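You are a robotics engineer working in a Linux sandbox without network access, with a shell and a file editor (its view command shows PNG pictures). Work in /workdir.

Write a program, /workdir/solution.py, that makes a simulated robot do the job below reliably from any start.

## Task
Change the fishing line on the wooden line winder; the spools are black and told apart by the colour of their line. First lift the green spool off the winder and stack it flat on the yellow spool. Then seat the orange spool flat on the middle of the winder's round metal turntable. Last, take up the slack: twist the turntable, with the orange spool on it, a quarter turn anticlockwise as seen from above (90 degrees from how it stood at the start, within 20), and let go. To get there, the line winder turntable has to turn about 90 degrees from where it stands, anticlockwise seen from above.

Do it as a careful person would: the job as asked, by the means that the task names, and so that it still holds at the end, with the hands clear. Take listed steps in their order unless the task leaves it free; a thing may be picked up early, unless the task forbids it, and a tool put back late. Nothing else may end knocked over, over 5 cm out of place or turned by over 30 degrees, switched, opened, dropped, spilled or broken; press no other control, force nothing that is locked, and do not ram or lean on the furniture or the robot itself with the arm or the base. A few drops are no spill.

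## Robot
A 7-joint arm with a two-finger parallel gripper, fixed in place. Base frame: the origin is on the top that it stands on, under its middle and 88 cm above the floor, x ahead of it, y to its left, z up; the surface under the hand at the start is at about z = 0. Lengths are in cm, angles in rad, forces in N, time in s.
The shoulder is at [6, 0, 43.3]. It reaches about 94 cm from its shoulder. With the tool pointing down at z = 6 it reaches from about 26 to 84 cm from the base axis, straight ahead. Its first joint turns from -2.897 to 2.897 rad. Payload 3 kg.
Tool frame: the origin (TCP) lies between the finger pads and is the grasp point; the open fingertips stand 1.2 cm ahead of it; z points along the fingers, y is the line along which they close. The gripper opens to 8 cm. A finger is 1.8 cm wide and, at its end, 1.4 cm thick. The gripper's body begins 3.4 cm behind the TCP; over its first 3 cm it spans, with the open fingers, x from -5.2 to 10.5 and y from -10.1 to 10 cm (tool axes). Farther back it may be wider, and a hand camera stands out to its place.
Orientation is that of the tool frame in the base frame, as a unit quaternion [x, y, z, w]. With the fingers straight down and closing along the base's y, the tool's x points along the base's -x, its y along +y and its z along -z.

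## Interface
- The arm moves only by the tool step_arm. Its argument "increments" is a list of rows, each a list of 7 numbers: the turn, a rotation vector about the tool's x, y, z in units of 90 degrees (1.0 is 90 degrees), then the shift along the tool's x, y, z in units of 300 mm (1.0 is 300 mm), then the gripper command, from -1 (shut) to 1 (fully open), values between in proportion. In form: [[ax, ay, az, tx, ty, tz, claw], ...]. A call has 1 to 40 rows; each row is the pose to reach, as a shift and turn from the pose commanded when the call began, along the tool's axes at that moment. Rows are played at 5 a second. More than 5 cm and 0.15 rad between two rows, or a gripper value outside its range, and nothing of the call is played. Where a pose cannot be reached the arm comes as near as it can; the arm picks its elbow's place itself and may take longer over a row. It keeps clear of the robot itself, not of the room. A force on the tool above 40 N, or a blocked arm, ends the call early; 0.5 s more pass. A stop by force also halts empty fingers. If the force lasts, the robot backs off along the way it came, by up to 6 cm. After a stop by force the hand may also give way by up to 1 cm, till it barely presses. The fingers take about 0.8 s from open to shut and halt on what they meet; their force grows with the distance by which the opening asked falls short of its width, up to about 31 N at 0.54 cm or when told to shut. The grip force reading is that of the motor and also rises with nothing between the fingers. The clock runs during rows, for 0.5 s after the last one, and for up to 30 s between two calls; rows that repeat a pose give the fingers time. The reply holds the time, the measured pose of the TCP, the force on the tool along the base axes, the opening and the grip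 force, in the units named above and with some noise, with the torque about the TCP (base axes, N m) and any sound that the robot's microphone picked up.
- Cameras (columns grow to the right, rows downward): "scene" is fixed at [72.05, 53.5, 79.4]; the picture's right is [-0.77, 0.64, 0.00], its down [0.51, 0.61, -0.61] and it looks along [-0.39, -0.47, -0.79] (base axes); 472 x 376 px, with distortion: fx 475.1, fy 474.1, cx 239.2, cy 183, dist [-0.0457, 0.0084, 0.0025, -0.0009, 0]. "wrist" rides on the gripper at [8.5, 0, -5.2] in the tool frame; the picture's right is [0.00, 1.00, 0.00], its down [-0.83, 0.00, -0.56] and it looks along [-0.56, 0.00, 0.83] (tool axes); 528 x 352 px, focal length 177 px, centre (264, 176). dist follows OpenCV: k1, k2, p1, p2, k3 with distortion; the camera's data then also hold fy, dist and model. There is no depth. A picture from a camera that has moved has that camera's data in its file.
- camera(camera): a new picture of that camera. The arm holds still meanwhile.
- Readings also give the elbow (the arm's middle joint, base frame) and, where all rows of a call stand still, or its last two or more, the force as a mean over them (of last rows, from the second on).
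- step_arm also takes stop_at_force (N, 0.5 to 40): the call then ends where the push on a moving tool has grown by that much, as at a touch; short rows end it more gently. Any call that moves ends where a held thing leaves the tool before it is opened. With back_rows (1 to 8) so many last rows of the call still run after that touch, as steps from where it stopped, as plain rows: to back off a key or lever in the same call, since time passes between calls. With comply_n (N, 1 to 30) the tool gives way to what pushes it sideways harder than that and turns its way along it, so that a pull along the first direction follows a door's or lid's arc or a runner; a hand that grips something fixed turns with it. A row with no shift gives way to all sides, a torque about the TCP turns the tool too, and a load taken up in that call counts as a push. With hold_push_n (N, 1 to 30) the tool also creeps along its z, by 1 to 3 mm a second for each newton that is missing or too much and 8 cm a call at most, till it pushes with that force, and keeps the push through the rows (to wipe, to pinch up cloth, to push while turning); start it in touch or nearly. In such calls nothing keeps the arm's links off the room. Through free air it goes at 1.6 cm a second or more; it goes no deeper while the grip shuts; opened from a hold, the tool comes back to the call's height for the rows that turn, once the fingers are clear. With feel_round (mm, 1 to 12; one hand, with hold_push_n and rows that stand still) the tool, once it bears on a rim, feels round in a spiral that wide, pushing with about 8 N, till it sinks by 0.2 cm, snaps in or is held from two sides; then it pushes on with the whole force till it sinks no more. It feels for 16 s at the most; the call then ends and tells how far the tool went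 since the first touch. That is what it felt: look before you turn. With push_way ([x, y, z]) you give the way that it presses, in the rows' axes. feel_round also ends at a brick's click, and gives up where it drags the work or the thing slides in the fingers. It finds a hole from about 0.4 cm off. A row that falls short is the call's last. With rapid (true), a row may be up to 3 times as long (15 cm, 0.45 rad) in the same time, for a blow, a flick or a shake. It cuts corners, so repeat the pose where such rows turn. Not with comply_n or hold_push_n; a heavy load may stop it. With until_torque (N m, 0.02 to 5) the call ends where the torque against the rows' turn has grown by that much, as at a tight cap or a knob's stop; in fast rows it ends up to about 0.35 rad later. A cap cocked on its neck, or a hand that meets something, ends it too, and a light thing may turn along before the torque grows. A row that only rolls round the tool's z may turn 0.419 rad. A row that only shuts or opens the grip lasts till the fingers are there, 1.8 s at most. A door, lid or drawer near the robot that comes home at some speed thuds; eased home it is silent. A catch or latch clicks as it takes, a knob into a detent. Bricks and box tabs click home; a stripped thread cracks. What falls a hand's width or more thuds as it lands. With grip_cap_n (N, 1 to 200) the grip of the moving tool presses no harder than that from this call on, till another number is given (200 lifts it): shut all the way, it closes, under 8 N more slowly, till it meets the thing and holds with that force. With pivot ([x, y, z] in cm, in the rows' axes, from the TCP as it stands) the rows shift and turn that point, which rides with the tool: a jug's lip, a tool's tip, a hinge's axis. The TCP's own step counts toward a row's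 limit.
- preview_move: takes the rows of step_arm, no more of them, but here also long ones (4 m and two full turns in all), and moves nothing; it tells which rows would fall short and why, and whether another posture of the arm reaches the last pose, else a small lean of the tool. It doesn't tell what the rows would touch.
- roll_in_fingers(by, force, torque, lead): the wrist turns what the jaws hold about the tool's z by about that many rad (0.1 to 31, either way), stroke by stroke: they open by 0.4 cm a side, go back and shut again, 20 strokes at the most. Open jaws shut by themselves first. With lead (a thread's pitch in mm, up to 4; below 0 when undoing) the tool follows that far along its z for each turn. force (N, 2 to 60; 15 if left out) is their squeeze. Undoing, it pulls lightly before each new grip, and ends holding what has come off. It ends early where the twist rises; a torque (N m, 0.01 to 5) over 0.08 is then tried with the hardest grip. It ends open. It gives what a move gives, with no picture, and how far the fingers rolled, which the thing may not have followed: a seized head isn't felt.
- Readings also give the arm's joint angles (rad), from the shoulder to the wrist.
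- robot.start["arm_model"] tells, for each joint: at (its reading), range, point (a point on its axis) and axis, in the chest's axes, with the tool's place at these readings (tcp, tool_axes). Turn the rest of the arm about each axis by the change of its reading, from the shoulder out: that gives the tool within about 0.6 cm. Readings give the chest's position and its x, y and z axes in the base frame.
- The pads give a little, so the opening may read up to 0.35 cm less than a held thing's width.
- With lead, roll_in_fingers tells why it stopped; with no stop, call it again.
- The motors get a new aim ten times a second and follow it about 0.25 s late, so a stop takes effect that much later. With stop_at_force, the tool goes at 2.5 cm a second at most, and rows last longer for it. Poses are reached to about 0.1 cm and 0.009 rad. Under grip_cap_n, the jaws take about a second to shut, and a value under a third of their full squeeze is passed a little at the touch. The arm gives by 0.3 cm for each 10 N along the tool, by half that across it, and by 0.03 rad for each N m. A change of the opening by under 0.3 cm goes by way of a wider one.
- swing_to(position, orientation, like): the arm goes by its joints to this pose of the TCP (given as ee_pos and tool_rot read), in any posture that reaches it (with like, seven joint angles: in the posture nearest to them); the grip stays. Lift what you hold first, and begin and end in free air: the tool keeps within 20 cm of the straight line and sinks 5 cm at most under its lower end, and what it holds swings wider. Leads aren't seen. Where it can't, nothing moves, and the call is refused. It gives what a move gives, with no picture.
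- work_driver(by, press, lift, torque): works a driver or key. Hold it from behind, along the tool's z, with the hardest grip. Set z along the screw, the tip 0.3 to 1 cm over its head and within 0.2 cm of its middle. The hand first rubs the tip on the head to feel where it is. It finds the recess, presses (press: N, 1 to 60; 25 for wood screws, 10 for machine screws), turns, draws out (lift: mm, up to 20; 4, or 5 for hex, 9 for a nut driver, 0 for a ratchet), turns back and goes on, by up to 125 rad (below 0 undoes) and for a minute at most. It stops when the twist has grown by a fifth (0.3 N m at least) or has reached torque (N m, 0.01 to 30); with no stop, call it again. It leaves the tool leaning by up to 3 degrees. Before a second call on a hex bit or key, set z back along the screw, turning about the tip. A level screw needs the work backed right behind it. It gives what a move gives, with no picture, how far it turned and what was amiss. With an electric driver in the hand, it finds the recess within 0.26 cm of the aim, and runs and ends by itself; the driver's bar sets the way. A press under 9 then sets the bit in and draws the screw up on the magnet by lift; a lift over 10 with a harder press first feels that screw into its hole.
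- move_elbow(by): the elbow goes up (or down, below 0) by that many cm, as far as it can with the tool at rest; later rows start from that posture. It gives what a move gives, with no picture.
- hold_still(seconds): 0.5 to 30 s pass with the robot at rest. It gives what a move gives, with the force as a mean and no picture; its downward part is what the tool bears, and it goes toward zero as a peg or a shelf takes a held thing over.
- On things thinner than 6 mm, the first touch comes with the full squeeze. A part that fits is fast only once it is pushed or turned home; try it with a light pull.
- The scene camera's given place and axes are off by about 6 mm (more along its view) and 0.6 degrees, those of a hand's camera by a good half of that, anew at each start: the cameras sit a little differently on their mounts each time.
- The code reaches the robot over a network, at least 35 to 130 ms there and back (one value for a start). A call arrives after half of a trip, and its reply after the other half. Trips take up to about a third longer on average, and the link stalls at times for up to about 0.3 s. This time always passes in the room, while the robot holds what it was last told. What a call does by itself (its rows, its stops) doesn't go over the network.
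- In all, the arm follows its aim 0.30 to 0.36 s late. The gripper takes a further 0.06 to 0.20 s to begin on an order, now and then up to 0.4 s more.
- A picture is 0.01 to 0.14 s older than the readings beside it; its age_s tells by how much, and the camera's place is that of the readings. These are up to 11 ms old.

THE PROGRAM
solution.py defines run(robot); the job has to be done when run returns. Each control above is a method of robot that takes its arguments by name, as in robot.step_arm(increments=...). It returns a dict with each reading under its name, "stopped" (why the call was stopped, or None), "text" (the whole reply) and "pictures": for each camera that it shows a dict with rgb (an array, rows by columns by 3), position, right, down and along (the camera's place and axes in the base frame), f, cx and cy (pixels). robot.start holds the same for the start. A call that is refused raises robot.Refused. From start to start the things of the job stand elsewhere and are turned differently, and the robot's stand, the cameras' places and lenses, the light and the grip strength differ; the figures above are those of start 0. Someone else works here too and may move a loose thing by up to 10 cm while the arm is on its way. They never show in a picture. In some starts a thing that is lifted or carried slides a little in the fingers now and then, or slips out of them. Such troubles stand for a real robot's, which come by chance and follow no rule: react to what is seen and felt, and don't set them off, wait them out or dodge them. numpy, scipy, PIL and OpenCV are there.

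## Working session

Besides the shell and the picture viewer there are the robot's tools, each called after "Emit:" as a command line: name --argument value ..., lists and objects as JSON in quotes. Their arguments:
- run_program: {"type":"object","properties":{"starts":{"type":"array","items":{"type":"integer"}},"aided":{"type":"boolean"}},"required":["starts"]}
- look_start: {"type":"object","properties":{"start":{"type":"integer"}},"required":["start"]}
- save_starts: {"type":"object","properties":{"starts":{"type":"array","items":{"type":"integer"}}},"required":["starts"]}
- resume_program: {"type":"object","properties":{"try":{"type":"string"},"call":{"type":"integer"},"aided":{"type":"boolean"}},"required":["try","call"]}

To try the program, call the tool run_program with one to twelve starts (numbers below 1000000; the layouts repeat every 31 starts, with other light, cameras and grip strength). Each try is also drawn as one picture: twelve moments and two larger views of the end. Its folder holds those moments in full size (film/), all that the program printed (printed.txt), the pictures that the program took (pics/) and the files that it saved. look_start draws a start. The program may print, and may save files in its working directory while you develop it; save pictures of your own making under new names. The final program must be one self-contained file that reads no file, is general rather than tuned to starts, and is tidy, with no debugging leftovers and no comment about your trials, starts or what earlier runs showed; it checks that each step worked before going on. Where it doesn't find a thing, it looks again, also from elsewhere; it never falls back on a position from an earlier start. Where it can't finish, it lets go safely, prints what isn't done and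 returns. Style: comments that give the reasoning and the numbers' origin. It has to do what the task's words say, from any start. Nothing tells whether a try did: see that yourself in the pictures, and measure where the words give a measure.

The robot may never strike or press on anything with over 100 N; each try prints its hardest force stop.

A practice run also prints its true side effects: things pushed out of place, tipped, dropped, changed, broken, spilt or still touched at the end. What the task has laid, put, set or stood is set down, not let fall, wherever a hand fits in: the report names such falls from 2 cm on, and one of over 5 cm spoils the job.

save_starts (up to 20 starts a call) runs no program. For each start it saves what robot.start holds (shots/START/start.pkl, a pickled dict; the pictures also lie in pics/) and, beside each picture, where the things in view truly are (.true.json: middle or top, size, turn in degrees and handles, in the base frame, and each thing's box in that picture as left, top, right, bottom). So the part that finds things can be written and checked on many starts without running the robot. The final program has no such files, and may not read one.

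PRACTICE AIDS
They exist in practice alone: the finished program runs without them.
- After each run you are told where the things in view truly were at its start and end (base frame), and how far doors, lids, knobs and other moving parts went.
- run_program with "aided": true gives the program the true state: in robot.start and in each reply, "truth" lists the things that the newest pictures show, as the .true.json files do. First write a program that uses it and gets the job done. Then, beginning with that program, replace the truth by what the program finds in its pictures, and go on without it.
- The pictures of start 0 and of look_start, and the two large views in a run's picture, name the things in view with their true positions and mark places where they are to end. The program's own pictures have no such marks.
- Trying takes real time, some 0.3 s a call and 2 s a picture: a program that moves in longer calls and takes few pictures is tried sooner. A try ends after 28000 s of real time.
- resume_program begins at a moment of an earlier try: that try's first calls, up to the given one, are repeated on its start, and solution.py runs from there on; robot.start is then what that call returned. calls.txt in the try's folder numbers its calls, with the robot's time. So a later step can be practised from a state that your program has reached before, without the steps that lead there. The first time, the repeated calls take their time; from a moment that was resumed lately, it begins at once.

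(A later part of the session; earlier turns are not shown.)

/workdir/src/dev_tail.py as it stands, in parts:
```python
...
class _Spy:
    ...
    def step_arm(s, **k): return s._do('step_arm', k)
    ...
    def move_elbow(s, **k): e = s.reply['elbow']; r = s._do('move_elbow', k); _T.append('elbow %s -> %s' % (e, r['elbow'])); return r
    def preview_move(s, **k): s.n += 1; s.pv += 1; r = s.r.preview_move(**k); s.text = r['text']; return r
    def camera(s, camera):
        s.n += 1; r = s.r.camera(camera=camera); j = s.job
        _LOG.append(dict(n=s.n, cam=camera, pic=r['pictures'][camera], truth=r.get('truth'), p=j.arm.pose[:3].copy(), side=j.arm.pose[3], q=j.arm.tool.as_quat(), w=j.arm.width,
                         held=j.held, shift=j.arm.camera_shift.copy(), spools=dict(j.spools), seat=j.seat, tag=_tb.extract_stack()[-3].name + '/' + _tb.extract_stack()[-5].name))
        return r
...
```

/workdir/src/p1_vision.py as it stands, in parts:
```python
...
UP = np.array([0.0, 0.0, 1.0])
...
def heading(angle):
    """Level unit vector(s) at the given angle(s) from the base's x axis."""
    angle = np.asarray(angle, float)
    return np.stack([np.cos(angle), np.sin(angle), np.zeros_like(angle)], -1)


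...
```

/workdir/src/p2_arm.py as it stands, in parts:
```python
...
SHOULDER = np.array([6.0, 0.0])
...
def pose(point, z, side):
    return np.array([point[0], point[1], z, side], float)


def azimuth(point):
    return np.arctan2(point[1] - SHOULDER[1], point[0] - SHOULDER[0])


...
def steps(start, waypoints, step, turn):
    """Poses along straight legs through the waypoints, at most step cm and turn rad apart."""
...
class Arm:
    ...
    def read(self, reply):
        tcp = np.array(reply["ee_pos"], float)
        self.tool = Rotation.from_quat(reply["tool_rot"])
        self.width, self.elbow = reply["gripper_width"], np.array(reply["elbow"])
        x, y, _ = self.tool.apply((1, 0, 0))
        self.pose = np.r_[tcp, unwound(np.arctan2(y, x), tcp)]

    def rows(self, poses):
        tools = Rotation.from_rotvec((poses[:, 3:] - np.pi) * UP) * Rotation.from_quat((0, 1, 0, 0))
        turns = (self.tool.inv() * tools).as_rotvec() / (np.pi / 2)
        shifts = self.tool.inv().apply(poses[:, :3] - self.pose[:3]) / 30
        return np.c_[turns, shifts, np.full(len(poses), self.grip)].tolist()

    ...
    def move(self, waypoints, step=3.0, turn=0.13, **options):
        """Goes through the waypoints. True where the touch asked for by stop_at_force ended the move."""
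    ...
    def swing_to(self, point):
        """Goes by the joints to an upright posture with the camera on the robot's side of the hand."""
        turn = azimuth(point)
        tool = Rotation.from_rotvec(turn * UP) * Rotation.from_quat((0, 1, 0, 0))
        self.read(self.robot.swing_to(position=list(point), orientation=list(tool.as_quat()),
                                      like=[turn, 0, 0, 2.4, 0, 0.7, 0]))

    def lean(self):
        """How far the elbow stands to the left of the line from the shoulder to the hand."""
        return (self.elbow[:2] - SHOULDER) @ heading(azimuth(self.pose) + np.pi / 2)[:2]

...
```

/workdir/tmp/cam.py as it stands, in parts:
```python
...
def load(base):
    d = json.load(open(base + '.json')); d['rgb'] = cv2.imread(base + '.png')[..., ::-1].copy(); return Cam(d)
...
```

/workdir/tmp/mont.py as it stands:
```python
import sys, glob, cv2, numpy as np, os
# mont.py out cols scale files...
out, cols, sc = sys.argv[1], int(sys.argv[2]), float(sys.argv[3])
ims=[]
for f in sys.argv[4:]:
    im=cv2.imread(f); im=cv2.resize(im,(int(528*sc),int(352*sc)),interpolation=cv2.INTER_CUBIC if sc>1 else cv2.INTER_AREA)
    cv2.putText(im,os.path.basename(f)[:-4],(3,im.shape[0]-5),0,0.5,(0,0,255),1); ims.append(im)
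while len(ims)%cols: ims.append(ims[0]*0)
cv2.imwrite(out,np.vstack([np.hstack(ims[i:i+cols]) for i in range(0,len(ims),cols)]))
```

Emit:
resume_program --try "012_start35" --call 28 --aided true

```text
start 35: the program ran to its end; ended at 63 s after 12 calls; force stops 0; side effects: none; picture: runs/014_start35/film.png
truly, at the start (base frame, cm): line spool middle [52.9, 9.0, 3.5], turned 136.0 degrees; line spool middle [22.0, 16.3, 1.2], turned -92.0 degrees; line spool middle [45.8, 33.0, 1.2], turned 53.0 degrees; line winder's spool seat top [53.7, 9.9, 2.3], turned -135.0 degrees; line winder turntable middle [53.7, 9.9, 2.1], turned to -0.0 degrees (shut 0.0, open 360.0); line winder crank middle [36.8, -0.1, 14.0], turned to -0.0 degrees (shut 0.0, open 360.0); lure drawer middle [13.2, -30.2, 23.4], slid to 0.0 (shut 0.0, open 17.0); spool drawer middle [13.2, -30.2, 14.2], slid to 0.0 (shut 0.0, open 17.0)
truly, at the end (base frame, cm): line spool middle [52.9, 9.0, 3.5], turned 136.0 degrees; line spool middle [22.0, 16.3, 1.2], turned -92.0 degrees; line spool middle [45.8, 33.0, 1.2], turned 53.0 degrees; line winder's spool seat top [53.7, 9.9, 2.3], turned -135.0 degrees; line winder turntable middle [53.7, 9.9, 2.1], turned to -0.0 degrees (shut 0.0, open 360.0); empty can middle [65.1, 33.9, 5.8], turned -75.0 degrees; empty can middle [74.3, 24.7, 5.8], turned -175.0 degrees; empty can middle [81.4, 31.7, 5.8], turned 135.0 degrees
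truly, parts that move: line winder turntable turns from 0 (shut) to 360 (open) degrees: -0 at the start, -0 to -0 on the way, -0 at the end; line winder crank turns from 0 (shut) to 360 (open) degrees: -0 at the start, -0 to -0 on the way, -0 at the end; lure drawer slides from 0 (shut) to 170 (open) mm: 0 at the start, 0 to 0 on the way, 0 at the end; spool drawer slides from 0 (shut) to 170 (open) mm: 0 at the start, 0 to 0 on the way, 0 at the end
model True
start L-2.6 [22.2  5.7 70.9] [43.38 19.82 14.98] 119 [ 0.24  0.3   0.19  2.62 -0.26  0.24  1.74] t 35.1 []
want 3 [ 0.77  0.3  -0.23  2.62  0.27  0.24  1.36] dev 0.37 [-0.12 -0.07 -0.34]
swing L3.1 [19.5 10.6 71.2] [43.41 19.84 14.96] 119 [ 0.76  0.3  -0.22  2.62  0.26  0.24  1.36] t 36.9 []
want 9 [ 1.25  0.38 -0.62  2.58  0.73  0.33  1.02] dev 0.62 [-0.21 -0.34 -0.48]
swing L8.7 [16.2 15.2 70.1] [43.42 19.87 14.98] 119 [ 1.23  0.38 -0.6   2.58  0.7   0.32  1.05] t 38.5 []
want 0 [ 0.49  0.29 -0.    2.62 -0.02  0.23  1.57] dev 1.11 [-0.36 -0.53 -0.91]
swing L0.0 [20.6  7.8 71.2] [43.4  19.87 14.96] 119 [ 0.51  0.29 -0.02  2.62 -0.01  0.23  1.57] t 40.6 []
want 10 [ 1.31  0.4  -0.67  2.57  0.77  0.35  1.  ] dev 1.47 [-0.51 -0.73 -1.17]
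swing L10.1 [15.6 16.6 69.6] [43.36 19.86 14.95] 119 [ 1.33  0.41 -0.69  2.57  0.8   0.36  0.99] t 42.9 []
move L7.1 [23.1 18.2 64.4] [44.16 22.11  6.61] 180 [ 0.89  0.62 -0.21  2.42  0.82  0.16 -0.1 ] t 45.7 []
want 0 [ 0.53  0.59 -0.    2.48 -0.03  0.07  0.54] dev 0.61 [ 0.37 -0.42 -0.24]
swing L0.2 [27.  12.4 65. ] [44.13 22.12  6.61] 180 [ 0.53  0.59 -0.01  2.48 -0.01  0.07  0.54] t 47.7 []
want 10 [ 1.03  0.65 -0.33  2.39  1.01  0.23 -0.23] dev 1.18 [ 0.34 -1.   -0.52]
swing L9.5 [21.4 20.  63.7] [44.13 22.16  6.61] 180 [ 1.    0.64 -0.3   2.4   0.96  0.22 -0.19] t 50.0 []
want -4 [ 0.33  0.6   0.09  2.45 -0.54  0.11  0.94] dev 1.34 [ 0.72 -0.71 -0.88]
swing L-4.0 [29.2  8.8 64.8] [44.14 22.19  6.6 ] 180 [ 0.35  0.6   0.08  2.46 -0.5   0.11  0.92] t 53.0 []
want 12 [ 1.14  0.68 -0.42  2.38  1.1   0.29 -0.28] dev 2.17 [ 0.5  -1.62 -1.35]
swing L11.4 [20.2 21.4 63.4] [44.15 22.21  6.59] 180 [ 1.1   0.67 -0.38  2.38  1.07  0.26 -0.27] t 56.0 []
move L15.4 [23.8 20.7 61.1] [52.86 12.56  7.93] 119 [ 1.04  0.77 -0.63  2.26  1.13  0.48  0.55] t 58.8 []
want 3 [ 0.42  0.6  -0.1   2.35  0.31  0.21  1.1 ] dev 2.49 [-1.22 -1.56 -1.51]
swing L3.3 [28.6  9.5 64.5] [52.86 12.59  7.89] 119 [ 0.43  0.6  -0.11  2.35  0.31  0.2   1.09] t 60.8 []
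want 12 [ 0.88  0.7  -0.48  2.28  0.96  0.37  0.64] dev 1.16 [-0.49 -0.77 -0.71]
swing L11.7 [25.3 17.3 62.9] [52.87 12.58  7.89] 119 [ 0.86  0.69 -0.46  2.28  0.93  0.36  0.66] t 62.6 []
```

```bash
cd /workdir && grep -v '^look\|^turn_shown' runs/012_start14/trace.txt | sed -n '14,200p' | sed -E 's/^move (#[0-9]+) t[0-9]+ .*-> /\1 /; s/ F\[[^]]*\]//' | cut -c1-170
```

```text
survey seat [ 49.9 -36.4   2.3] along 180 {'yellow': [25.5, -5.2, 2.4], 'green': [49.6, -35.3, 4.7]}
#28 (50.9 -22.4 15.1 64) w7.99 L8 j5 0.6 j7 1.1 
#30 (50.5 -33.2 8.0 64) w7.99 L10 j5 0.7 j7 0.9 
#33 (49.0 -33.5 8.0 110) w7.99 L6 j5 0.5 j7 0.2 
#36 (47.8 -34.5 7.9 154) w7.99 L3 j5 0.3 j7 -0.4 stop_at_force
#39 (50.0 -40.6 13.1 89) w7.99 L7 j5 0.5 j7 0.5 
#44 (50.9 -22.0 15.2 89) w7.99 L6 j5 0.5 j7 0.8 
#46 (51.9 -12.5 14.9 89) w7.99 L6 j5 0.4 j7 1.0 
search orange
measure_turntable True seat [ 50.   -35.92   2.3 ] phase 0.0 shift [ 0.23 -0.01 -0.9 ]
#50 (51.2 -22.0 14.9 130) w7.99 L4 j5 0.3 j7 0.2 
#52 (48.7 -34.4 8.1 130) w7.99 L5 j5 0.4 j7 -0.1 
#54 (50.0 -36.0 4.3 130) w7.99 L5 j5 0.4 j7 -0.1 stop_at_force
set_grip -1 w6.22
#56 (50.0 -36.0 6.6 130) w6.22 L5 j5 0.4 j7 -0.1 step
#59 (51.0 -21.9 6.6 130) w6.22 L5 j5 0.5 j7 0.1 
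#61 (24.9 -5.0 6.5 135) w6.22 L16 j5 2.3 j7 -1.3 stop_at_force
#66 (57.1 -36.1 6.5 289) w6.22 L13 j5 0.9 j7 -3.1 stop_at_force
move [[[60.6, -7.6, 6.6, 5.0], [32.1, -3.2, 6.6, 5.0]], 2.0] raised Slipped()
search ['yellow'] raised Slipped()
stack_green [] raised Slipped()
set_grip 1 w8.01
#72 (37.9 -5.9 7.9 289) w8.01 L10 j5 1.6 j7 -3.3 
#75 (37.9 -5.9 8.0 289) w8.01 L10 j5 1.6 j7 -3.3 
#79 (42.1 -7.9 8.0 289) w8.01 L10 j5 1.3 j7 -3.1 
#81 (41.4 -6.1 2.1 289) w8.01 L11 j5 1.7 j7 -3.4 stop_at_force
set_grip -1 w6.20
#83 (41.5 -6.2 6.7 289) w6.20 L10 j5 1.4 j7 -3.2 step
#86 (24.9 -5.0 6.4 234) w6.20 L14 j5 2.4 j7 -3.2 stop_at_force
#91 (57.0 -36.5 6.5 288) w6.17 L9 j5 0.6 j7 -2.9 stop_at_force
move [[[60.6, -7.9, 6.6, 5.0], [32.1, -3.2, 6.6, 5.0]], 2.0] raised Slipped()
search ['yellow'] raised Slipped()
stack_green [] raised Slipped()
set_grip 1 w7.99
#97 (42.6 -6.5 8.0 289) w7.99 L5 j5 1.0 j7 -2.9 
#100 (42.3 -6.5 8.0 289) w7.99 L5 j5 1.0 j7 -2.9 
#104 (48.3 -8.0 8.1 289) w7.99 L7 j5 0.8 j7 -2.7 
#106 (47.2 -6.0 2.0 289) w7.99 L5 j5 1.0 j7 -2.8 stop_at_force
set_grip -1 w6.21
#108 (47.2 -6.1 6.5 289) w6.21 L6 j5 0.9 j7 -2.7 step
#111 (24.9 -5.0 6.6 135) w6.21 L8 j5 2.6 j7 -1.8 stop_at_force
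#116 (57.0 -36.2 6.5 288) w6.21 L4 j5 0.3 j7 -2.7 stop_at_force
#120 (32.0 -3.3 6.6 288) w6.21 L-2 j5 0.4 j7 -2.4 stop_at_force
search yellow
reaches NO (24.9 -5.1 4.5 234) would fall short: row 1, 2 (row 1: joint 4, 6 at its end (1 is at the shoulder); short by 1.7 cm and 0.209 rad
reaches NO (25.0 -5.1 6.6 234) would fall short: row 1 (row 1: joint 4, 6 at its end (1 is at the shoulder); short by 1.7 cm and 0.209 rad; a
reaches NO (25.0 -5.1 6.6 234) would fall short: row 2, 3 (row 2: joint 4, 6 at its end (1 is at the shoulder); short by 1.7 cm and 0.209 rad
reaches NO (25.0 -5.1 6.6 234) would fall short: row 2 (row 2: joint 4, 6 at its end (1 is at the shoulder); short by 1.6 cm and 0.122 rad; a
reaches NO (25.0 -5.1 6.6 234) would fall short: row 2 (row 2: joint 4, 6 at its end (1 is at the shoulder); short by 1.6 cm and 0.07 rad; an
reaches NO (25.0 -5.1 6.6 234) would fall short: row 2 (row 2: joint 4, 6 at its end (1 is at the shoulder); short by 1.6 cm and 0.0 rad; ano
reaches NO (25.0 -5.1 6.6 234) would fall short: row 2 (row 2: joint 4, 6 at its end (1 is at the shoulder); short by 1.9 cm and 0.14 rad; an
reaches NO (25.0 -5.1 6.6 234) would fall short: row 2 (row 2: joint 4, 6 at its end (1 is at the shoulder); short by 1.9 cm and 0.07 rad; an
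reaches NO (25.0 -5.1 6.6 234) would fall short: row 2 (row 2: joint 4, 6 at its end (1 is at the shoulder); short by 1.5 cm and 0.105 rad; a
reaches NO (25.0 -5.1 6.6 234) would fall short: row 2 (row 2: joint 4, 6 at its end (1 is at the shoulder); short by 1.6 cm and 0.052 rad; a
reaches NO (25.0 -5.1 6.6 234) would fall short: row 2 (row 2: joint 4, 6 at its end (1 is at the shoulder); short by 1.5 cm and 0.0 rad; ano
reaches NO (25.0 -5.1 6.6 234) would fall short: row 2 (row 2: joint 4, 6 at its end (1 is at the shoulder); short by 1.8 cm and 0.0 rad; ano
reaches NO (25.0 -5.1 6.6 234) would fall short: row 2 (row 2: joint 4, 6 at its end (1 is at the shoulder); short by 1.6 cm and 0.105 rad; a
reaches NO (25.0 -5.1 6.6 234) would fall short: row 2 (row 2: joint 4, 6 at its end (1 is at the shoulder); short by 1.6 cm and 0.052 rad; a
reaches NO (25.0 -5.1 6.6 234) would fall short: row 2 (row 2: joint 4, 6 at its end (1 is at the shoulder); short by 1.5 cm and 0.0 rad; ano
reaches NO (25.0 -5.1 6.6 234) would fall short: row 2 (row 2: joint 4, 6 at its end (1 is at the shoulder); short by 2.2 cm and 0.14 rad; an
reaches NO (25.0 -5.1 6.6 234) would fall short: row 2 (row 2: joint 4, 6 at its end (1 is at the shoulder); short by 2.3 cm and 0.07 rad; an
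reaches NO (25.0 -5.1 6.6 234) would fall short: row 2 (row 2: joint 4, 6 at its end (1 is at the shoulder); short by 2.2 cm and 0.0 rad; ano
reaches NO (25.0 -5.1 6.6 234) would fall short: row 3 (row 3: joint 4, 6 at its end (1 is at the shoulder); short by 1.6 cm and 0.087 rad; a
#143 (25.2 -5.3 6.5 235) w6.21 L13 j5 2.4 j7 -3.2 stop_at_force
#145 (25.2 -5.0 6.6 234) w6.21 L12 j5 2.4 j7 -3.2 
#146 (25.2 -5.0 4.6 234) w6.21 L15 j5 2.4 j7 -3.2 TOUCH stop_at_force
set_grip 1 w8.01
move [[[25.2, -5.0, 6.9, 4.1], [24.0, -6.6, 8.0, 4.1]], 1.5] raised Blocked('the arm fell short of its aim')
stack_green [] raised Blocked('the arm fell short of its aim')
reaches NO (25.1 -5.0 4.5 235) would fall short: row 1 (row 1: the arm would meet the robot's body; short by 1.4 cm and 0.017 rad; another po
reaches NO (25.1 -5.0 4.5 235) would fall short: row 5 (row 5: the arm would meet the robot's body; short by 0.7 cm and 0.0 rad; another post
reaches NO (25.1 -5.0 4.5 135) would fall short: row 1, 2, 3, 4, 5 (row 1: the arm would meet the robot's body; short by 0.1 cm and 0.105 rad
reaches NO (25.1 -5.0 4.5 135) would fall short: row 6 (row 6: the arm would meet the robot's body; short by 0.6 cm and 0.0 rad; another post
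reaches NO (25.1 -5.0 4.5 234) would fall short: row 1 (row 1: the arm would meet the robot's body; short by 1.4 cm and 0.0 rad; another post
reaches NO (25.1 -5.0 4.5 234) would fall short: row 5 (row 5: the arm would meet the robot's body; short by 0.7 cm and 0.0 rad; another post
reaches NO (25.1 -5.0 4.5 245) would fall short: row 1, 2, 3, 4 (row 1: the arm would meet the robot's body; short by 1.5 cm and 0.175 rad; n
reaches NO (25.1 -5.0 4.5 245) would fall short: row 5, 6, 7, 8 (row 5: the arm would meet the robot's body; short by 0.6 cm and 0.0 rad; no 
reaches NO (25.1 -5.0 4.5 225) would fall short: row 1 (row 1: the arm would meet the robot's body; short by 0.9 cm and 0.087 rad; another po
reaches NO (23.7 -6.4 8.0 225) would fall short: row 1 (row 1: the arm would meet the robot's body; short by 0.9 cm and 0.087 rad; no clear p
reaches NO (23.7 -6.4 8.0 225) would fall short: row 2, 3 (row 2: the arm would meet the robot's body; short by 0.6 cm and 0.07 rad; no clear
reaches NO (23.7 -6.4 8.0 225) would fall short: row 1, 2, 3 (row 1: the arm would meet the robot's body; short by 7.1 cm and 0.0 rad; no cle
reaches NO (23.7 -6.4 8.0 225) would fall short: row 1, 2, 3, 4, 5 (row 1: the arm would meet the robot's body; short by 7.8 cm and 0.0 rad; 
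#164 (24.0 -6.3 7.9 225) w8.01 L24 j5 2.2 j7 -2.6 
stack_green True
reaches NO (50.6 -18.3 8.0 225) would fall short: row 1, 2, 3, 4, 5, 6 (row 1: the arm would meet the robot's body; short by 8.1 cm and 0.0 ra
#169 (50.6 -18.5 8.2 225) w8.01 L18 j5 1.2 j7 -2.0 
#173 (50.3 -18.1 8.0 225) w8.01 L18 j5 1.3 j7 -2.0 
#175 (51.8 -16.6 2.1 225) w8.01 L18 j5 1.4 j7 -2.0 stop_at_force
set_grip -1 w6.19
#177 (51.8 -16.6 6.6 225) w6.19 L18 j5 1.3 j7 -2.0 step
move [[[51.0, -21.9, 6.6, 3.2]], 2.0] raised Slipped()
seat_orange [] raised Slipped()
set_grip 1 w7.96
#182 (49.0 -21.9 8.0 181) w7.96 L19 j5 1.3 j7 -1.4 
#185 (49.1 -21.3 8.0 163) w7.96 L20 j5 1.3 j7 -1.1 
#189 (49.5 -19.4 8.0 164) w7.96 L20 j5 1.3 j7 -1.0 
#191 (51.5 -20.0 2.0 164) w7.96 L20 j5 1.4 j7 -1.0 stop_at_force
set_grip -1 w6.21
#193 (51.5 -20.0 6.6 164) w6.21 L20 j5 1.3 j7 -1.0 step
move [[[51.0, -21.9, 6.6, 3.2]], 2.0] raised Slipped()
seat_orange [] raised Slipped()
set_grip 1 w7.98
#198 (49.0 -21.9 8.0 180) w7.98 L20 j5 1.3 j7 -1.3 
#201 (49.1 -21.4 8.0 163) w7.98 L20 j5 1.3 j7 -1.0 
#205 (49.6 -19.0 8.0 163) w7.98 L20 j5 1.3 j7 -1.0 
#207 (51.3 -19.8 2.1 163) w7.98 L20 j5 1.4 j7 -1.0 stop_at_force
set_grip -1 w6.21
#209 (51.3 -19.7 6.6 163) w6.21 L20 j5 1.3 j7 -1.0 step
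#212 (51.1 -22.0 6.7 180) w6.21 L20 j5 1.3 j7 -1.3 
#214 (50.0 -35.8 6.5 180) w6.21 L19 j5 1.2 j7 -1.4 
#216 (49.9 -35.9 6.6 181) w6.21 L19 j5 1.2 j7 -1.4 
#217 (49.9 -35.9 4.4 180) w6.21 L19 j5 1.3 j7 -1.5 TOUCH stop_at_force
set_grip 1 w8.00
#219 (48.0 -35.9 8.0 180) w8.00 L19 j5 1.2 j7 -1.5 
seat_orange False
#222 (48.5 -37.3 8.0 220) w8.00 L18 j5 1.1 j7 -2.1 
seat_orange True
#226 (48.4 -37.2 7.9 220) w8.00 L17 j5 1.1 j7 -2.2 
seat_orange True
#230 (48.7 -34.4 8.2 130) w8.00 L21 j5 1.3 j7 -0.6 
#232 (49.9 -36.0 4.2 130) w8.00 L20 j5 1.3 j7 -0.6 stop_at_force
set_grip -1 w6.20
#235 (49.9 -36.1 4.2 145) w6.20 L20 j5 1.3 j7 -0.9 turn hold_push_n
#237 (49.9 -36.1 4.2 160) w6.20 L19 j5 1.3 j7 -1.1 turn hold_push_n
#239 (49.9 -36.1 4.2 175) w6.20 L18 j5 1.2 j7 -1.3 turn hold_push_n
#241 (50.0 -36.1 4.2 190) w6.20 L18 j5 1.2 j7 -1.6 turn hold_push_n
#243 (50.0 -36.1 4.2 205) w6.20 L17 j5 1.2 j7 -1.9 turn hold_push_n
#245 (50.0 -36.1 4.2 220) w6.20 L16 j5 1.1 j7 -2.1 turn hold_push_n
#247 (50.0 -36.1 4.2 220) w6.20 L16 j5 1.1 j7 -2.1 
set_grip 1 w8.01
#249 (48.3 -37.4 8.0 220) w8.01 L16 j5 1.1 j7 -2.1 
twist False
twist True
#253 (48.4 -37.3 8.0 220) w8.01 L16 j5 1.1 j7 -2.1 
seat_orange True
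#257 (51.2 -21.8 14.9 220) w8.01 L16 j5 1.0 j7 -1.8 
reaches NO (23.7 -6.2 8.0 220) would fall short: row 4, 5, 6 (row 4: joint 4 at its end (1 is at the shoulder); short by 7.6 cm and 0.0 rad; 
#260 (23.9 -6.1 8.0 220) w8.01 L18 j5 2.2 j7 -2.7 
stack_green True
reaches NO (40.1 -11.7 24.0 220) would fall short: row 1, 4 (row 1: the arm would meet the robot's body; short by 5.9 cm and 0.0 rad; another p
#264 (40.0 -11.6 24.4 220) w8.01 L13 j5 0.8 j7 -1.6 
```

Emit:
look_start --start 17

```text
time_s: 0.0
ee_pos: [-29.7, 47.47, 27.86]
tool_rot: [0.0, 1.0, 0.0, 0.0]
ft_force: [0.5, 0.2, -0.9]
torque: [-0.01, 0.01, -0.01]
gripper_width: 8.0
gripper_force: 0.1
joint angles: [0.213, -0.92, 1.827, 1.972, 1.014, 1.134, 1.597]
elbow: [-21.25, 2.26, 60.84]
chest position: [-0.01, 0.01, 43.3]
chest axes: [[1.0, -0.0004, 0.0], [0.0004, 1.0, 0.0], [0.0, 0.0, 1.0]]
pictures: runs/015_start17/pics/000_scene.png, runs/015_start17/pics/000_wrist.png
```

```bash
cd /workdir && cat runs/012_start17/trace.txt | cut -c1-400; cat runs/012_start17/printed.txt | tail -5; python - <<'E'
import pickle,numpy as np
from scipy.spatial.transform import Rotation as R
for i in range(31):
    s=pickle.load(open(f'shots/{i}/start.pkl','rb'))
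    p=np.array(s['ee_pos']); az=np.arctan2(p[1],p[0]-6)
    x=R.from_quat(s['tool_rot']).apply((1,0,0)); z=R.from_quat(s['tool_rot']).apply((0,0,1))
    e=np.array(s['elbow'])
    print(i,p,'az %.0f rel %.0f zt %.2f lean %.0f'%(np.degrees(az),np.degrees(np.arctan2(x[1],x[0])-az)%360,z[2],(e[:2]-(6,0))@(-np.sin(az),np.cos(az))),np.round(s['joint angles'],1))
E
```

```text
reaches NO (10.0 43.8 27.9 180) would fall short: row 3, 4 (row 3: the arm would meet the robot's body; short by 3.3 cm and 0.0 rad; another p
move #2 t2 (-29.7 47.5 27.9 180) -> (-29.7 47.5 27.9 180) w8.00 F[1 0 0] L20 j5 1.0 j7 1.6 
swing
survey [] raised Refused('it found no way there; nothing moved')
                         ~~~~~^^^^^^^^^^^^^^^^
  File "solution.py", line 54, in apart
    return np.linalg.norm(np.asarray(a)[..., :2] - np.asarray(b)[..., :2], axis=-1)
                                                   ~~~~~~~~~~~~~^^^^^^^^^
IndexError: too many indices for array: array is 0-dimensional, but 1 were indexed
0 [ 55.09 -10.01  26.23] az -12 rel 192 zt -1.00 lean -1 [-0.6  0.1  0.4  2.4 -0.1  0.6 -0.1]
1 [29.23 42.43 29.71] az 61 rel 119 zt -1.00 lean -0 [1.1 0.  0.  2.4 0.  0.7 1.1]
2 [40.53 -6.55 32.82] az -11 rel 191 zt -1.00 lean -0 [-0.2 -0.4  0.   2.8  0.   0.8 -0.2]
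3 [48.12  6.22 30.84] az 8 rel 172 zt -1.00 lean 0 [ 0.1 -0.2  0.   2.6  0.   0.7  0.1]
4 [41.34 14.59 25.04] az 22 rel 158 zt -1.00 lean 0 [ 0.3 -0.1  0.   2.8  0.   0.5  0.4]
5 [21.71 49.32 27.34] az 72 rel 108 zt -1.00 lean -0 [ 1.2  0.2  0.   2.3 -0.   0.7  1.3]
6 [ 3.04 51.42 30.21] az 93 rel 87 zt -1.00 lean 0 [ 1.7  0.1 -0.1  2.3  0.   0.7  1.6]
7 [49.54 15.24 27.18] az 19 rel 161 zt -1.00 lean 0 [0.3 0.  0.  2.5 0.  0.6 0.3]
8 [35.5  41.35 25.95] az 54 rel 126 zt -1.00 lean -0 [ 0.9  0.2  0.   2.4 -0.   0.6  1. ]
9 [55.6   6.55 24.11] az 8 rel 172 zt -1.00 lean -0 [ 0.1  0.2  0.   2.4 -0.   0.6  0.1]
10 [40.5  -6.71 32.02] az -11 rel 191 zt -1.00 lean 0 [-0.2 -0.4  0.   2.8  0.   0.7 -0.2]
11 [ 30.74 -13.55  32.38] az -29 rel 209 zt -1.00 lean -19 [ 0.2 -0.9 -0.8  3.  -0.7  1.1  0. ]
12 [31.22 37.14 32.6 ] az 56 rel 124 zt -1.00 lean 0 [ 0.9 -0.1  0.   2.5  0.   0.8  1. ]
13 [43.33  9.33 32.8 ] az 14 rel 166 zt -1.00 lean 0 [ 0.2 -0.3  0.   2.7  0.   0.8  0.2]
14 [ 12.17 -31.28  33.25] az -79 rel 259 zt -1.00 lean -17 [-0.6 -0.8 -0.8  2.9 -0.7  1.  -0.9]
15 [48.24  5.24 26.03] az 7 rel 173 zt -1.00 lean -0 [ 0.1 -0.   0.1  2.6  0.   0.5  0.1]
16 [40.46 -6.96 30.49] az -11 rel 191 zt -1.00 lean 1 [-0.2 -0.4  0.   2.8  0.   0.7 -0.2]
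17 [-29.7   47.47  27.86] az 127 rel 53 zt -1.00 lean 20 [ 0.2 -0.9  1.8  2.   1.   1.1  1.6]
18 [11.09 47.89 31.76] az 84 rel 96 zt -1.00 lean 0 [ 1.4 -0.   0.1  2.4  0.   0.7  1.5]
19 [36.25 -9.92 32.61] az -18 rel 198 zt -1.00 lean -7 [ 0.  -0.6 -0.4  2.9 -0.3  0.8 -0.1]
20 [32.87 40.8  22.6 ] az 57 rel 123 zt -1.00 lean -0 [ 0.9  0.2  0.1  2.4 -0.   0.5  1. ]
21 [44.97 18.21 29.01] az 25 rel 155 zt -1.00 lean 0 [ 0.4 -0.1  0.1  2.6  0.   0.6  0.4]
22 [40.95  2.78 32.62] az 5 rel 175 zt -1.00 lean 1 [ 0.1 -0.4  0.   2.8  0.   0.8  0.1]
23 [36.25 32.25 25.2 ] az 47 rel 133 zt -1.00 lean 0 [0.8 0.  0.  2.6 0.  0.5 0.8]
24 [33.62 43.35 30.92] az 57 rel 123 zt -1.00 lean -0 [1.  0.1 0.  2.3 0.  0.7 1. ]
25 [12.16 51.59 26.19] az 83 rel 97 zt -1.00 lean 0 [ 1.4  0.2  0.   2.3 -0.   0.6  1.5]
26 [23.01 33.25 32.53] az 63 rel 117 zt -1.00 lean 0 [ 1.1 -0.4  0.   2.8  0.   0.7  1.1]
27 [43.32 21.84 22.59] az 30 rel 150 zt -1.00 lean -0 [0.5 0.1 0.  2.6 0.  0.4 0.5]
28 [48.45 -2.41 26.82] az -3 rel 183 zt -1.00 lean -1 [ 0.3 -0.1 -0.4  2.6 -0.1  0.6 -0. ]
29 [29.95 38.18 29.57] az 58 rel 122 zt -1.00 lean -0 [ 1.  -0.1  0.1  2.5  0.   0.7  1. ]
30 [44.96  6.58 30.49] az 10 rel 170 zt -1.00 lean 0 [ 0.2 -0.2  0.   2.7  0.   0.7  0.2]
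```

View /workdir/runs/015_start17/pics/000_scene.png

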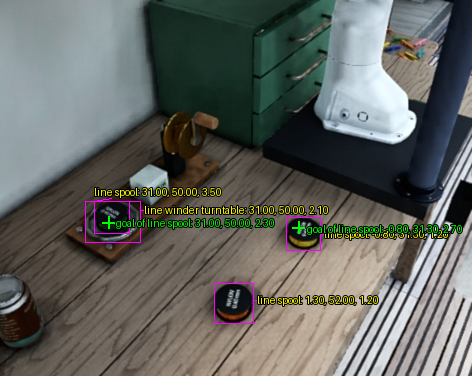

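```bash
cd /workdir && cat src/p1_vision.py src/p2_arm.py > solution.py && cat >> solution.py <<'E'
def run(robot):
    arm = Arm(robot)
    def show(tag, r):
        arm.read(r)
        print(tag, 'L%.1f' % arm.lean(), np.round(arm.elbow, 1), np.round(arm.pose[:3], 2), round(np.degrees(arm.pose[3])), np.round(r['joint angles'], 2), 't', r['time_s'], [l for l in r['text'].split('\n') if 'elbow ' in l or 'lean' in l or 'stopped' in l])
    def pv(*w):
        w = [np.array([x, y, z, np.radians(s)]) for x, y, z, s in w]
        print(np.round(w, 1).tolist(), robot.preview_move(increments=arm.rows(steps(arm.pose, w, 8, .6)))['text'][:230].replace('\n', ' '))
    show('start', robot.start)
    pv((-29.7, 47.5, 50, 180), (10, 44, 50, 180), (10, 44, 28, 180))
    pv((-29.7, 47.5, 70, 180), (10, 44, 70, 180), (10, 44, 28, 180))
    pv((-29.7, 47.5, 28, 280), (10, 44, 28, 280))
    pv((-25, 65, 28, 200), (10, 65, 28, 220), (10, 44, 28, 220))
    show('up', robot.move_elbow(by=15))
    robot.camera(camera='scene')
    pv((10, 44, 28, 180))
    pv((10, 44, 28, 270))
    for p in ((10, 44, 30), (25, 45, 35), (10, 55, 45)):
        try:
            t = Rotation.from_rotvec(azimuth(p) * UP) * Rotation.from_quat((0, 1, 0, 0))
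            show('swing', robot.swing_to(position=list(p), orientation=list(t.as_quat()))); break
        except robot.Refused as e:
            print('refused', p, e)
E
```

```text
(no output)
```

Emit:
run_program --starts '[17]' --aided true

```text
start 17: the program ran to its end; ended at 1 s after 11 calls; force stops 0; side effects: none; picture: runs/016_start17/film.png
truly, at the start (base frame, cm): line spool middle [31.0, 50.0, 3.5], turned 180.0 degrees; line spool middle [-0.8, 31.3, 1.2], turned -82.0 degrees; line spool middle [1.3, 52.0, 1.2], turned -67.0 degrees; line winder's spool seat top [31.0, 50.0, 2.3], turned -90.0 degrees; line winder turntable middle [31.0, 50.0, 2.1], turned to -0.0 degrees (shut 0.0, open 360.0)
truly, at the end (base frame, cm): line spool middle [31.0, 50.0, 3.5], turned 180.0 degrees; line spool middle [-0.8, 31.3, 1.2], turned -82.0 degrees; line spool middle [1.3, 52.0, 1.2], turned -67.0 degrees; line winder's spool seat top [31.0, 50.0, 2.3], turned -90.0 degrees; line winder turntable middle [31.0, 50.0, 2.1], turned to -0.0 degrees (shut 0.0, open 360.0)
truly, parts that move: line winder turntable turns from 0 (shut) to 360 (open) degrees: -0 at the start, -0 to -0 on the way, -0 at the end
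start L20.4 [-21.2   2.3  60.8] [-29.7   47.47  27.86] 180 [ 0.21 -0.92  1.83  1.97  1.01  1.13  1.6 ] t 0.0 []
[[-29.7, 47.5, 50.0, 3.1], [10.0, 44.0, 50.0, 3.1], [10.0, 44.0, 28.0, 3.1]] would fall short: row 7, 8, 9, 10, 11 (row 7: the arm would meet the robot's body; short by 7.9 cm and 0.0 rad; another posture of the arm reaches the last pose)
[[-29.7, 47.5, 70.0, 3.1], [10.0, 44.0, 70.0, 3.1], [10.0, 44.0, 28.0, 3.1]] would fall short: row 6, 7, 8, 9, 10, 11, 12, 13, 14, 15, 16, 17 (row 6: the arm would meet the robot's body; short by 3.5 cm and 0.0 rad; another posture of the arm reaches the last pose)
[[-29.7, 47.5, 28.0, 4.9], [10.0, 44.0, 28.0, 4.9]] would fall short: row 6, 7, 8 (row 6: the arm would meet the robot's body; short by 1.0 cm and 0.0 rad; another posture of the arm reaches the last pose)
[[-25.0, 65.0, 28.0, 3.5], [10.0, 65.0, 28.0, 3.8], [10.0, 44.0, 28.0, 3.8]] would fall short: row 3, 4, 5, 6, 7, 8, 9, 10, 11 (row 3: the arm would meet the robot's body; short by 6.1 cm and 0.105 rad; another posture of the arm reaches the last pose)
up L18.7 [-20.    3.5  62.9] [-29.69  47.48  27.86] 180 [ 0.18 -0.83  1.89  1.98  0.93  1.07  1.64] t 1.2 []
[[10.0, 44.0, 28.0, 3.1]] would fall short: row 4, 5 (row 4: the arm would meet the robot's body; short by 7.8 cm and 0.0 rad; another posture of the arm reaches the last pose)
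[[10.0, 44.0, 28.0, 4.7]] would fall short: row 4, 5 (row 4: the arm would meet the robot's body; short by 7.9 cm and 0.314 rad; another posture of the arm reaches the last pose)
refused (10, 44, 30) it found no way there; nothing moved
refused (25, 45, 35) it found no way there; nothing moved
refused (10, 55, 45) it found no way there; nothing moved
```

```bash
cd /workdir && python - <<'E'
import pickle,numpy as np,json,glob
from scipy.spatial.transform import Rotation as R
rows=[]
for i in range(91):
    s=pickle.load(open(f'shots/{i}/start.pkl','rb'))
    p=np.array(s['ee_pos']); az=np.arctan2(p[1],p[0]-6)
    e=np.array(s['elbow'])
    d=json.load(open(glob.glob(f'shots/{i}/pics/*scene*.true.json')[0]))
    d=d if isinstance(d,list) else d['things']
    T=[t for t in d if 'seat' in t['name']][0]
    u=np.radians(T['yaw']); q=p[:2]-T['top'][:2]
    loc=(q@(np.cos(u),np.sin(u)),q@(-np.sin(u),np.cos(u)))
    rows.append((i%31,i,'p',p.round(0).tolist(),'az %.0f lean %.0f'%(np.degrees(az),(e[:2]-(6,0))@(-np.sin(az),np.cos(az))),'T',T['top'][:2],'loc %.0f %.0f'%loc))
rows.sort()
import itertools
for k,g in itertools.groupby(rows,key=lambda r:r[0]):
    g=list(g); print(k,g[0][6],' | '.join('%d %s %s'%(r[1],r[4],r[7]) for r in g))
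E
```

```text
0 [60.8, 9.9] 0 az -12 lean -1 loc 18 10 | 31 az 27 lean -0 loc -2 -16 | 62 az 61 lean 1 loc 7 -43
1 [60.8, 9.9] 1 az 61 lean -0 loc -1 -45 | 32 az -5 lean -7 loc 21 -2 | 63 az 0 lean -0 loc 10 3
2 [64.3, 13.4] 2 az -11 lean -0 loc 31 -3 | 33 az 12 lean 0 loc 11 -6 | 64 az 72 lean 0 loc 6 -54
3 [57.3, 6.4] 3 az 8 lean 0 loc 7 -6 | 34 az 65 lean 0 loc -8 -49 | 65 az 46 lean 0 loc -1 -33
4 [53.7, 9.9] 4 az 22 lean 0 loc 5 -12 | 35 az -12 lean -0 loc 16 11 | 66 az 46 lean 0 loc -3 -27
5 [64.3, 13.4] 5 az 72 lean -0 loc 5 -56 | 36 az 41 lean 1 loc 8 -29 | 67 az -21 lean -18 loc 40 -6
6 [36.0, 50.0] 6 az 93 lean 0 loc -1 -33 | 37 az 55 lean -0 loc 13 -4 | 68 az 112 lean 2 loc 13 -45
7 [60.8, 9.9] 7 az 19 lean 0 loc 4 -12 | 38 az 3 lean 1 loc 16 -5 | 69 az -2 lean -1 loc 17 -0
8 [60.8, 9.9] 8 az 54 lean -0 loc -4 -40 | 39 az 57 lean -0 loc 4 -41 | 70 az 12 lean 0 loc 4 -4
9 [64.3, 13.4] 9 az 8 lean -0 loc 11 -1 | 40 az -9 lean 0 loc 21 9 | 71 az 59 lean 1 loc 15 -41
10 [60.8, 9.9] 10 az -11 lean 0 loc 26 -3 | 41 az 59 lean -0 loc 2 -43 | 72 az 58 lean 0 loc 2 -42
11 [60.8, 9.9] 11 az -29 lean -19 loc 38 -5 | 42 az 1 lean -0 loc 11 2 | 73 az 56 lean 0 loc 2 -40
12 [57.3, 6.4] 12 az 56 lean 0 loc -3 -40 | 43 az -11 lean -4 loc 17 4 | 74 az 69 lean -0 loc -1 -51
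13 [60.8, 9.9] 13 az 14 lean 0 loc 13 -12 | 44 az 23 lean -0 loc 1 -14 | 75 az 79 lean -0 loc 4 -60
14 [50.0, -36.0] 14 az -79 lean -17 loc 38 -5 | 45 az -11 lean -0 loc 4 -28 | 76 az 3 lean 0 loc -2 -39
15 [60.8, 9.9] 15 az 7 lean -0 loc 12 -6 | 46 az 9 lean 0 loc 11 -7 | 77 az 55 lean 0 loc 8 -38
16 [57.3, 6.4] 16 az -11 lean 1 loc 21 -2 | 47 az -6 lean -1 loc 9 7 | 78 az 54 lean 0 loc 1 -38
17 [31.0, 50.0] 17 az 127 lean 20 loc 3 -61 | 48 az 47 lean 0 loc 18 5 | 79 az 111 lean 3 loc 2 -44
18 [60.8, 9.9] 18 az 84 lean 0 loc 8 -62 | 49 az 81 lean -0 loc 7 -59 | 80 az 9 lean 0 loc 12 -6
19 [57.3, 6.4] 19 az -18 lean -7 loc 26 -3 | 50 az 72 lean -0 loc -5 -55 | 81 az 39 lean 0 loc 0 -28
20 [64.3, 13.4] 20 az 57 lean -0 loc 3 -42 | 51 az 31 lean -0 loc 2 -19 | 82 az 45 lean -0 loc 7 -32
21 [64.3, 13.4] 21 az 25 lean 0 loc 10 -17 | 52 az -4 lean -1 loc 28 -5 | 83 az 64 lean 0 loc 13 -45
22 [53.7, 9.9] 22 az 5 lean 1 loc 14 -4 | 53 az 7 lean 0 loc 2 3 | 84 az 37 lean -0 loc -10 -20
23 [60.8, 9.9] 23 az 47 lean 0 loc 2 -33 | 54 az 62 lean 0 loc 2 -45 | 85 az 25 lean 0 loc -2 -15
24 [53.7, 9.9] 24 az 57 lean -0 loc -9 -38 | 55 az 16 lean 0 loc 3 -6 | 86 az 27 lean 0 loc -7 -11
25 [53.7, 9.9] 25 az 83 lean 0 loc -0 -59 | 56 az 0 lean 0 loc 16 -2 | 87 az 13 lean 0 loc 4 -4
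26 [64.3, 13.4] 26 az 63 lean 0 loc 15 -43 | 57 az 69 lean 0 loc 11 -50 | 88 az 53 lean 0 loc 12 -37
27 [60.8, 9.9] 27 az 30 lean -0 loc 4 -21 | 58 az 10 lean 0 loc 5 -3 | 89 az 0 lean 0 loc 21 -7
28 [60.8, 9.9] 28 az -3 lean -1 loc 17 -0 | 59 az 64 lean 0 loc 1 -47 | 90 az 34 lean 0 loc -4 -22
29 [60.8, 9.9] 29 az 58 lean -0 loc 2 -42 | 60 az 78 lean -0 loc 0 -61
30 [60.8, 9.9] 30 az 10 lean 0 loc 14 -9 | 61 az 32 lean -0 loc -2 -21
```

```bash
cd /workdir && cat src/p1_vision.py src/p2_arm.py > solution.py && cat >> solution.py <<'E'
def run(robot):
    for p in ((-5, 55, 55), (0, 50, 70)):
        p = np.array(p, float)
        d = np.array([-17.5, 15.5, p[2] + 5]) - p; d /= np.linalg.norm(d)
        y = np.cross(UP, d); y /= np.linalg.norm(y)
        for sgn in (1, -1):
            cam = np.array([sgn * y, np.cross(d, sgn * y), d]).T   # right, down, along in base
            ct = np.array([[0, 1, 0], [-0.829, 0, -0.559], [-0.559, 0, 0.829]]).T
            t = Rotation.from_matrix(cam @ ct.T)
            try:
                r = robot.swing_to(position=list(p), orientation=list(t.as_quat()))
                print(r['ee_pos'], r['joint angles']); robot.camera(camera='wrist'); break
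            except robot.Refused as e:
                print(e)
E
```

```text
(no output)
```

Emit:
run_program --starts '[6]' --aided true

```text
start 6: the program ran to its end; ended at 1 s after 4 calls; force stops 0; side effects: none; picture: runs/017_start6/film.png
truly, at the start (base frame, cm): line spool middle [36.0, 50.0, 3.5], turned 180.0 degrees; line spool middle [15.7, 39.1, 1.2], turned 82.0 degrees; line spool middle [23.9, 55.0, 1.2], turned 180.0 degrees; line winder's spool seat top [36.0, 50.0, 2.3], turned -90.0 degrees; line winder turntable middle [36.0, 50.0, 2.1], turned to -0.0 degrees (shut 0.0, open 360.0); line winder crank middle [31.1, 31.0, 14.0], turned to -0.0 degrees (shut 0.0, open 360.0)
truly, at the end (base frame, cm): line spool middle [36.0, 50.0, 3.5], turned 180.0 degrees; line spool middle [15.7, 39.1, 1.2], turned 82.0 degrees; line spool middle [23.9, 55.0, 1.2], turned 180.0 degrees; line winder's spool seat top [36.0, 50.0, 2.3], turned -90.0 degrees; line winder turntable middle [36.0, 50.0, 2.1], turned to -0.0 degrees (shut 0.0, open 360.0); line winder crank middle [31.1, 31.0, 14.0], turned to -0.0 degrees (shut 0.0, open 360.0)
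truly, parts that move: line winder turntable turns from 0 (shut) to 360 (open) degrees: -0 at the start, -0 to -0 on the way, -0 at the end; line winder crank turns from 0 (shut) to 360 (open) degrees: -0 at the start, -0 to -0 on the way, -0 at the end
it found no way there; nothing moved
it found no way there; nothing moved
it found no way there; nothing moved
it found no way there; nothing moved
```

```bash
cd /workdir && cat src/p1_vision.py src/p2_arm.py > solution.py && cat >> solution.py <<'E'
def run(robot):
    arm = Arm(robot)
    arm.move([pose((5, 55), 45, np.radians(180))])
    # lean the fingers toward the pole about the level axis; the camera is wide enough to see it sideways
    d = heading(np.radians(-120)); ax = np.cross(d, UP)
    for a in (0.6, 0.5, 0.3):
        rv = arm.tool.inv().apply(ax) * a / (np.pi / 2)
        r = robot.step_arm(increments=[[*(rv * k / 6), 0, 0, 0, 1] for k in (1, 2, 3, 4, 5, 6, 6)])
        arm.read(r); print(r['ee_pos'], arm.tool.apply((0, 0, 1)).round(2), r['stopped'], r['joint angles'])
        robot.camera(camera='wrist')
E
```

```text
(no output)
```

Emit:
run_program --starts '[6]' --aided true

```text
start 6: the program ran to its end; ended at 9 s after 7 calls; force stops 0; side effects: none; picture: runs/018_start6/film.png
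truly, at the start (base frame, cm): line spool middle [36.0, 50.0, 3.5], turned 180.0 degrees; line spool middle [15.7, 39.1, 1.2], turned 82.0 degrees; line spool middle [23.9, 55.0, 1.2], turned 180.0 degrees; line winder's spool seat top [36.0, 50.0, 2.3], turned -90.0 degrees; line winder turntable middle [36.0, 50.0, 2.1], turned to -0.0 degrees (shut 0.0, open 360.0); line winder crank middle [31.1, 31.0, 14.0], turned to -0.0 degrees (shut 0.0, open 360.0)
truly, at the end (base frame, cm): line spool middle [36.0, 50.0, 3.5], turned 180.0 degrees; line winder's spool seat top [36.0, 50.0, 2.3], turned -90.0 degrees; line winder turntable middle [36.0, 50.0, 2.1], turned to -0.0 degrees (shut 0.0, open 360.0)
truly, parts that move: line winder turntable turns from 0 (shut) to 360 (open) degrees: -0 at the start, -0 to -0 on the way, -0 at the end; line winder crank turns from 0 (shut) to 360 (open) degrees: -0 at the start, -0 to -0 on the way, -0 at the end
[4.92, 54.96, 45.05] [-0.28 -0.49 -0.83] None [1.599, 0.353, -0.133, 1.52, 0.284, 1.824, 1.452]
[4.95, 54.98, 45.06] [-0.44 -0.77 -0.46] None [1.459, 0.735, -0.07, 1.045, 0.501, 2.382, 1.552]
[4.97, 55.01, 45.04] [-0.49 -0.86 -0.17] None [1.368, 0.986, 0.012, 0.771, 0.742, 2.662, 1.794]
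```

```bash
cd /workdir && ls runs/018_start6/pics; python tmp/mont.py tmp/m.png 2 1 $(ls runs/018_start6/pics/*wrist.png | tail -2); cat $(ls runs/018_start6/pics/*wrist.json | tail -1)
```

```text
000_scene.json
000_scene.png
000_wrist.json
000_wrist.png
003_wrist.json
003_wrist.png
006_wrist.json
006_wrist.png
008_wrist.json
008_wrist.png
{"position": [0.84, 62.65, 50.18], "right": [-0.3634, 0.3749, -0.853], "down": [0.9309, 0.1834, -0.3159], "along": [0.038, -0.9087, -0.4155], "f": 177.1, "cx": 264.0, "cy": 176.0, "age_s": 0.113}
```

View /workdir/tmp/m.png

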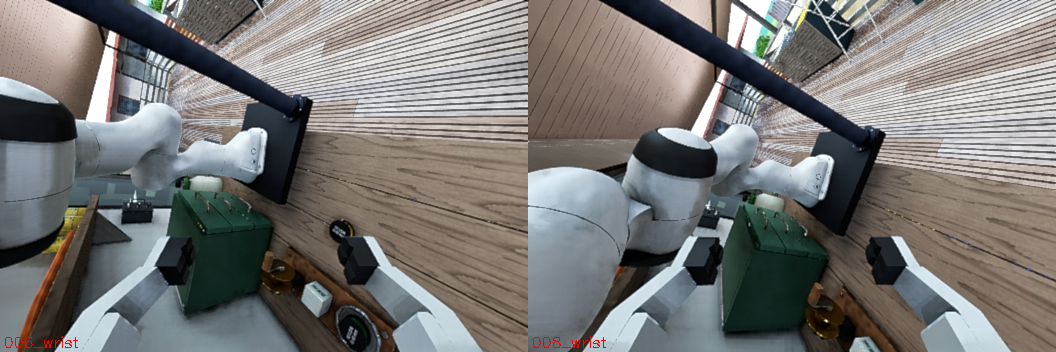

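```bash
cd /workdir && python - <<'E'
import json,numpy as np
c=json.load(open('runs/018_start6/pics/008_wrist.json'))
def ray(c,u,v): return np.array(c['along'])+np.array(c['right'])*(u-264)/c['f']+np.array(c['down'])*(v-176)/c['f']
e=np.array(c['position'])
r=ray(c,343,137); b=e+r*(10-e[2])/r[2]; print('base',b)
for u,v in ((200,72),(100,25),(45,0)):
    r=ray(c,u,v); t=((b-e)[:2]@r[:2])/(r[:2]@r[:2]); print(e+t*r)
c=json.load(open('runs/018_start6/pics/006_wrist.json')); e=np.array(c['position'])
r=ray(c,299,107); b=e+r*(10-e[2])/r[2]; print('base',b)
for u,v in ((200,45),(125,0)):
    r=ray(c,u,v); t=((b-e)[:2]@r[:2])/(r[:2]@r[:2]); print(e+t*r)
E
```

```text
base [-17.36296624  19.4048356   10.        ]
[-13.71755685  18.21066265  53.19941072]
[-12.43083956  17.94085194  70.55998997]
[-11.77990401  17.83272508  77.66176839]
base [-17.12404126  19.11184339  10.        ]
[-18.29987879  19.62805088  41.8550155 ]
[-18.51692393  19.73217726  53.86102035]
```

```bash
cd /workdir && cat src/p1_vision.py src/p2_arm.py > solution.py && cat >> solution.py <<'E'
def run(robot):
    arm = Arm(robot)
    def show(tag):
        r = robot.hold_still(seconds=0.5); arm.read(r)
        print(tag, 'L%.1f' % arm.lean(), np.round(arm.elbow, 1), np.round(arm.pose[:3], 2), round(np.degrees(arm.pose[3])), np.round(r['joint angles'], 2), 't', r['time_s'])
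    def P(az, r, z, rel=180):
        return pose(np.r_[SHOULDER, 0] + r * heading(np.radians(az)), z, np.radians(az + rel))
    def pv(tag, w):
        t = robot.preview_move(increments=arm.rows(steps(arm.pose, w, 15, 1.)))['text']
        print(tag, len(steps(arm.pose, w, 15, 1.)), t[:130].replace('\n', ' '))
        return 'every row' in t
    good = None
    for z in (80, 70, 60):
        for r in (14, 8):
            for az in (165, 178):
                w = [P(az, 48, 45, 100), P(az, 30, z, 140), P(az, r, z), P(140, r, z), P(110, r, z), P(85, r, z), P(85, 44, 45), P(85, 44, 28)]
                if pv((z, r, az), w) and good is None: good = w
    if good:
        for p in good:
            arm.move([p]); show('at')
    else:
        for p in (P(170, 45, 45, 100), P(170, 30, 70, 140), P(170, 12, 80), P(85, 30, 60), P(85, 44, 30)):
            t = Rotation.from_rotvec((p[3] - np.pi) * UP) * Rotation.from_quat((0, 1, 0, 0))
            try:
                robot.swing_to(position=list(p[:3]), orientation=list(t.as_quat())); show('swing')
            except robot.Refused as e:
                print('refused', p, e)
E
```

```text
(no output)
```

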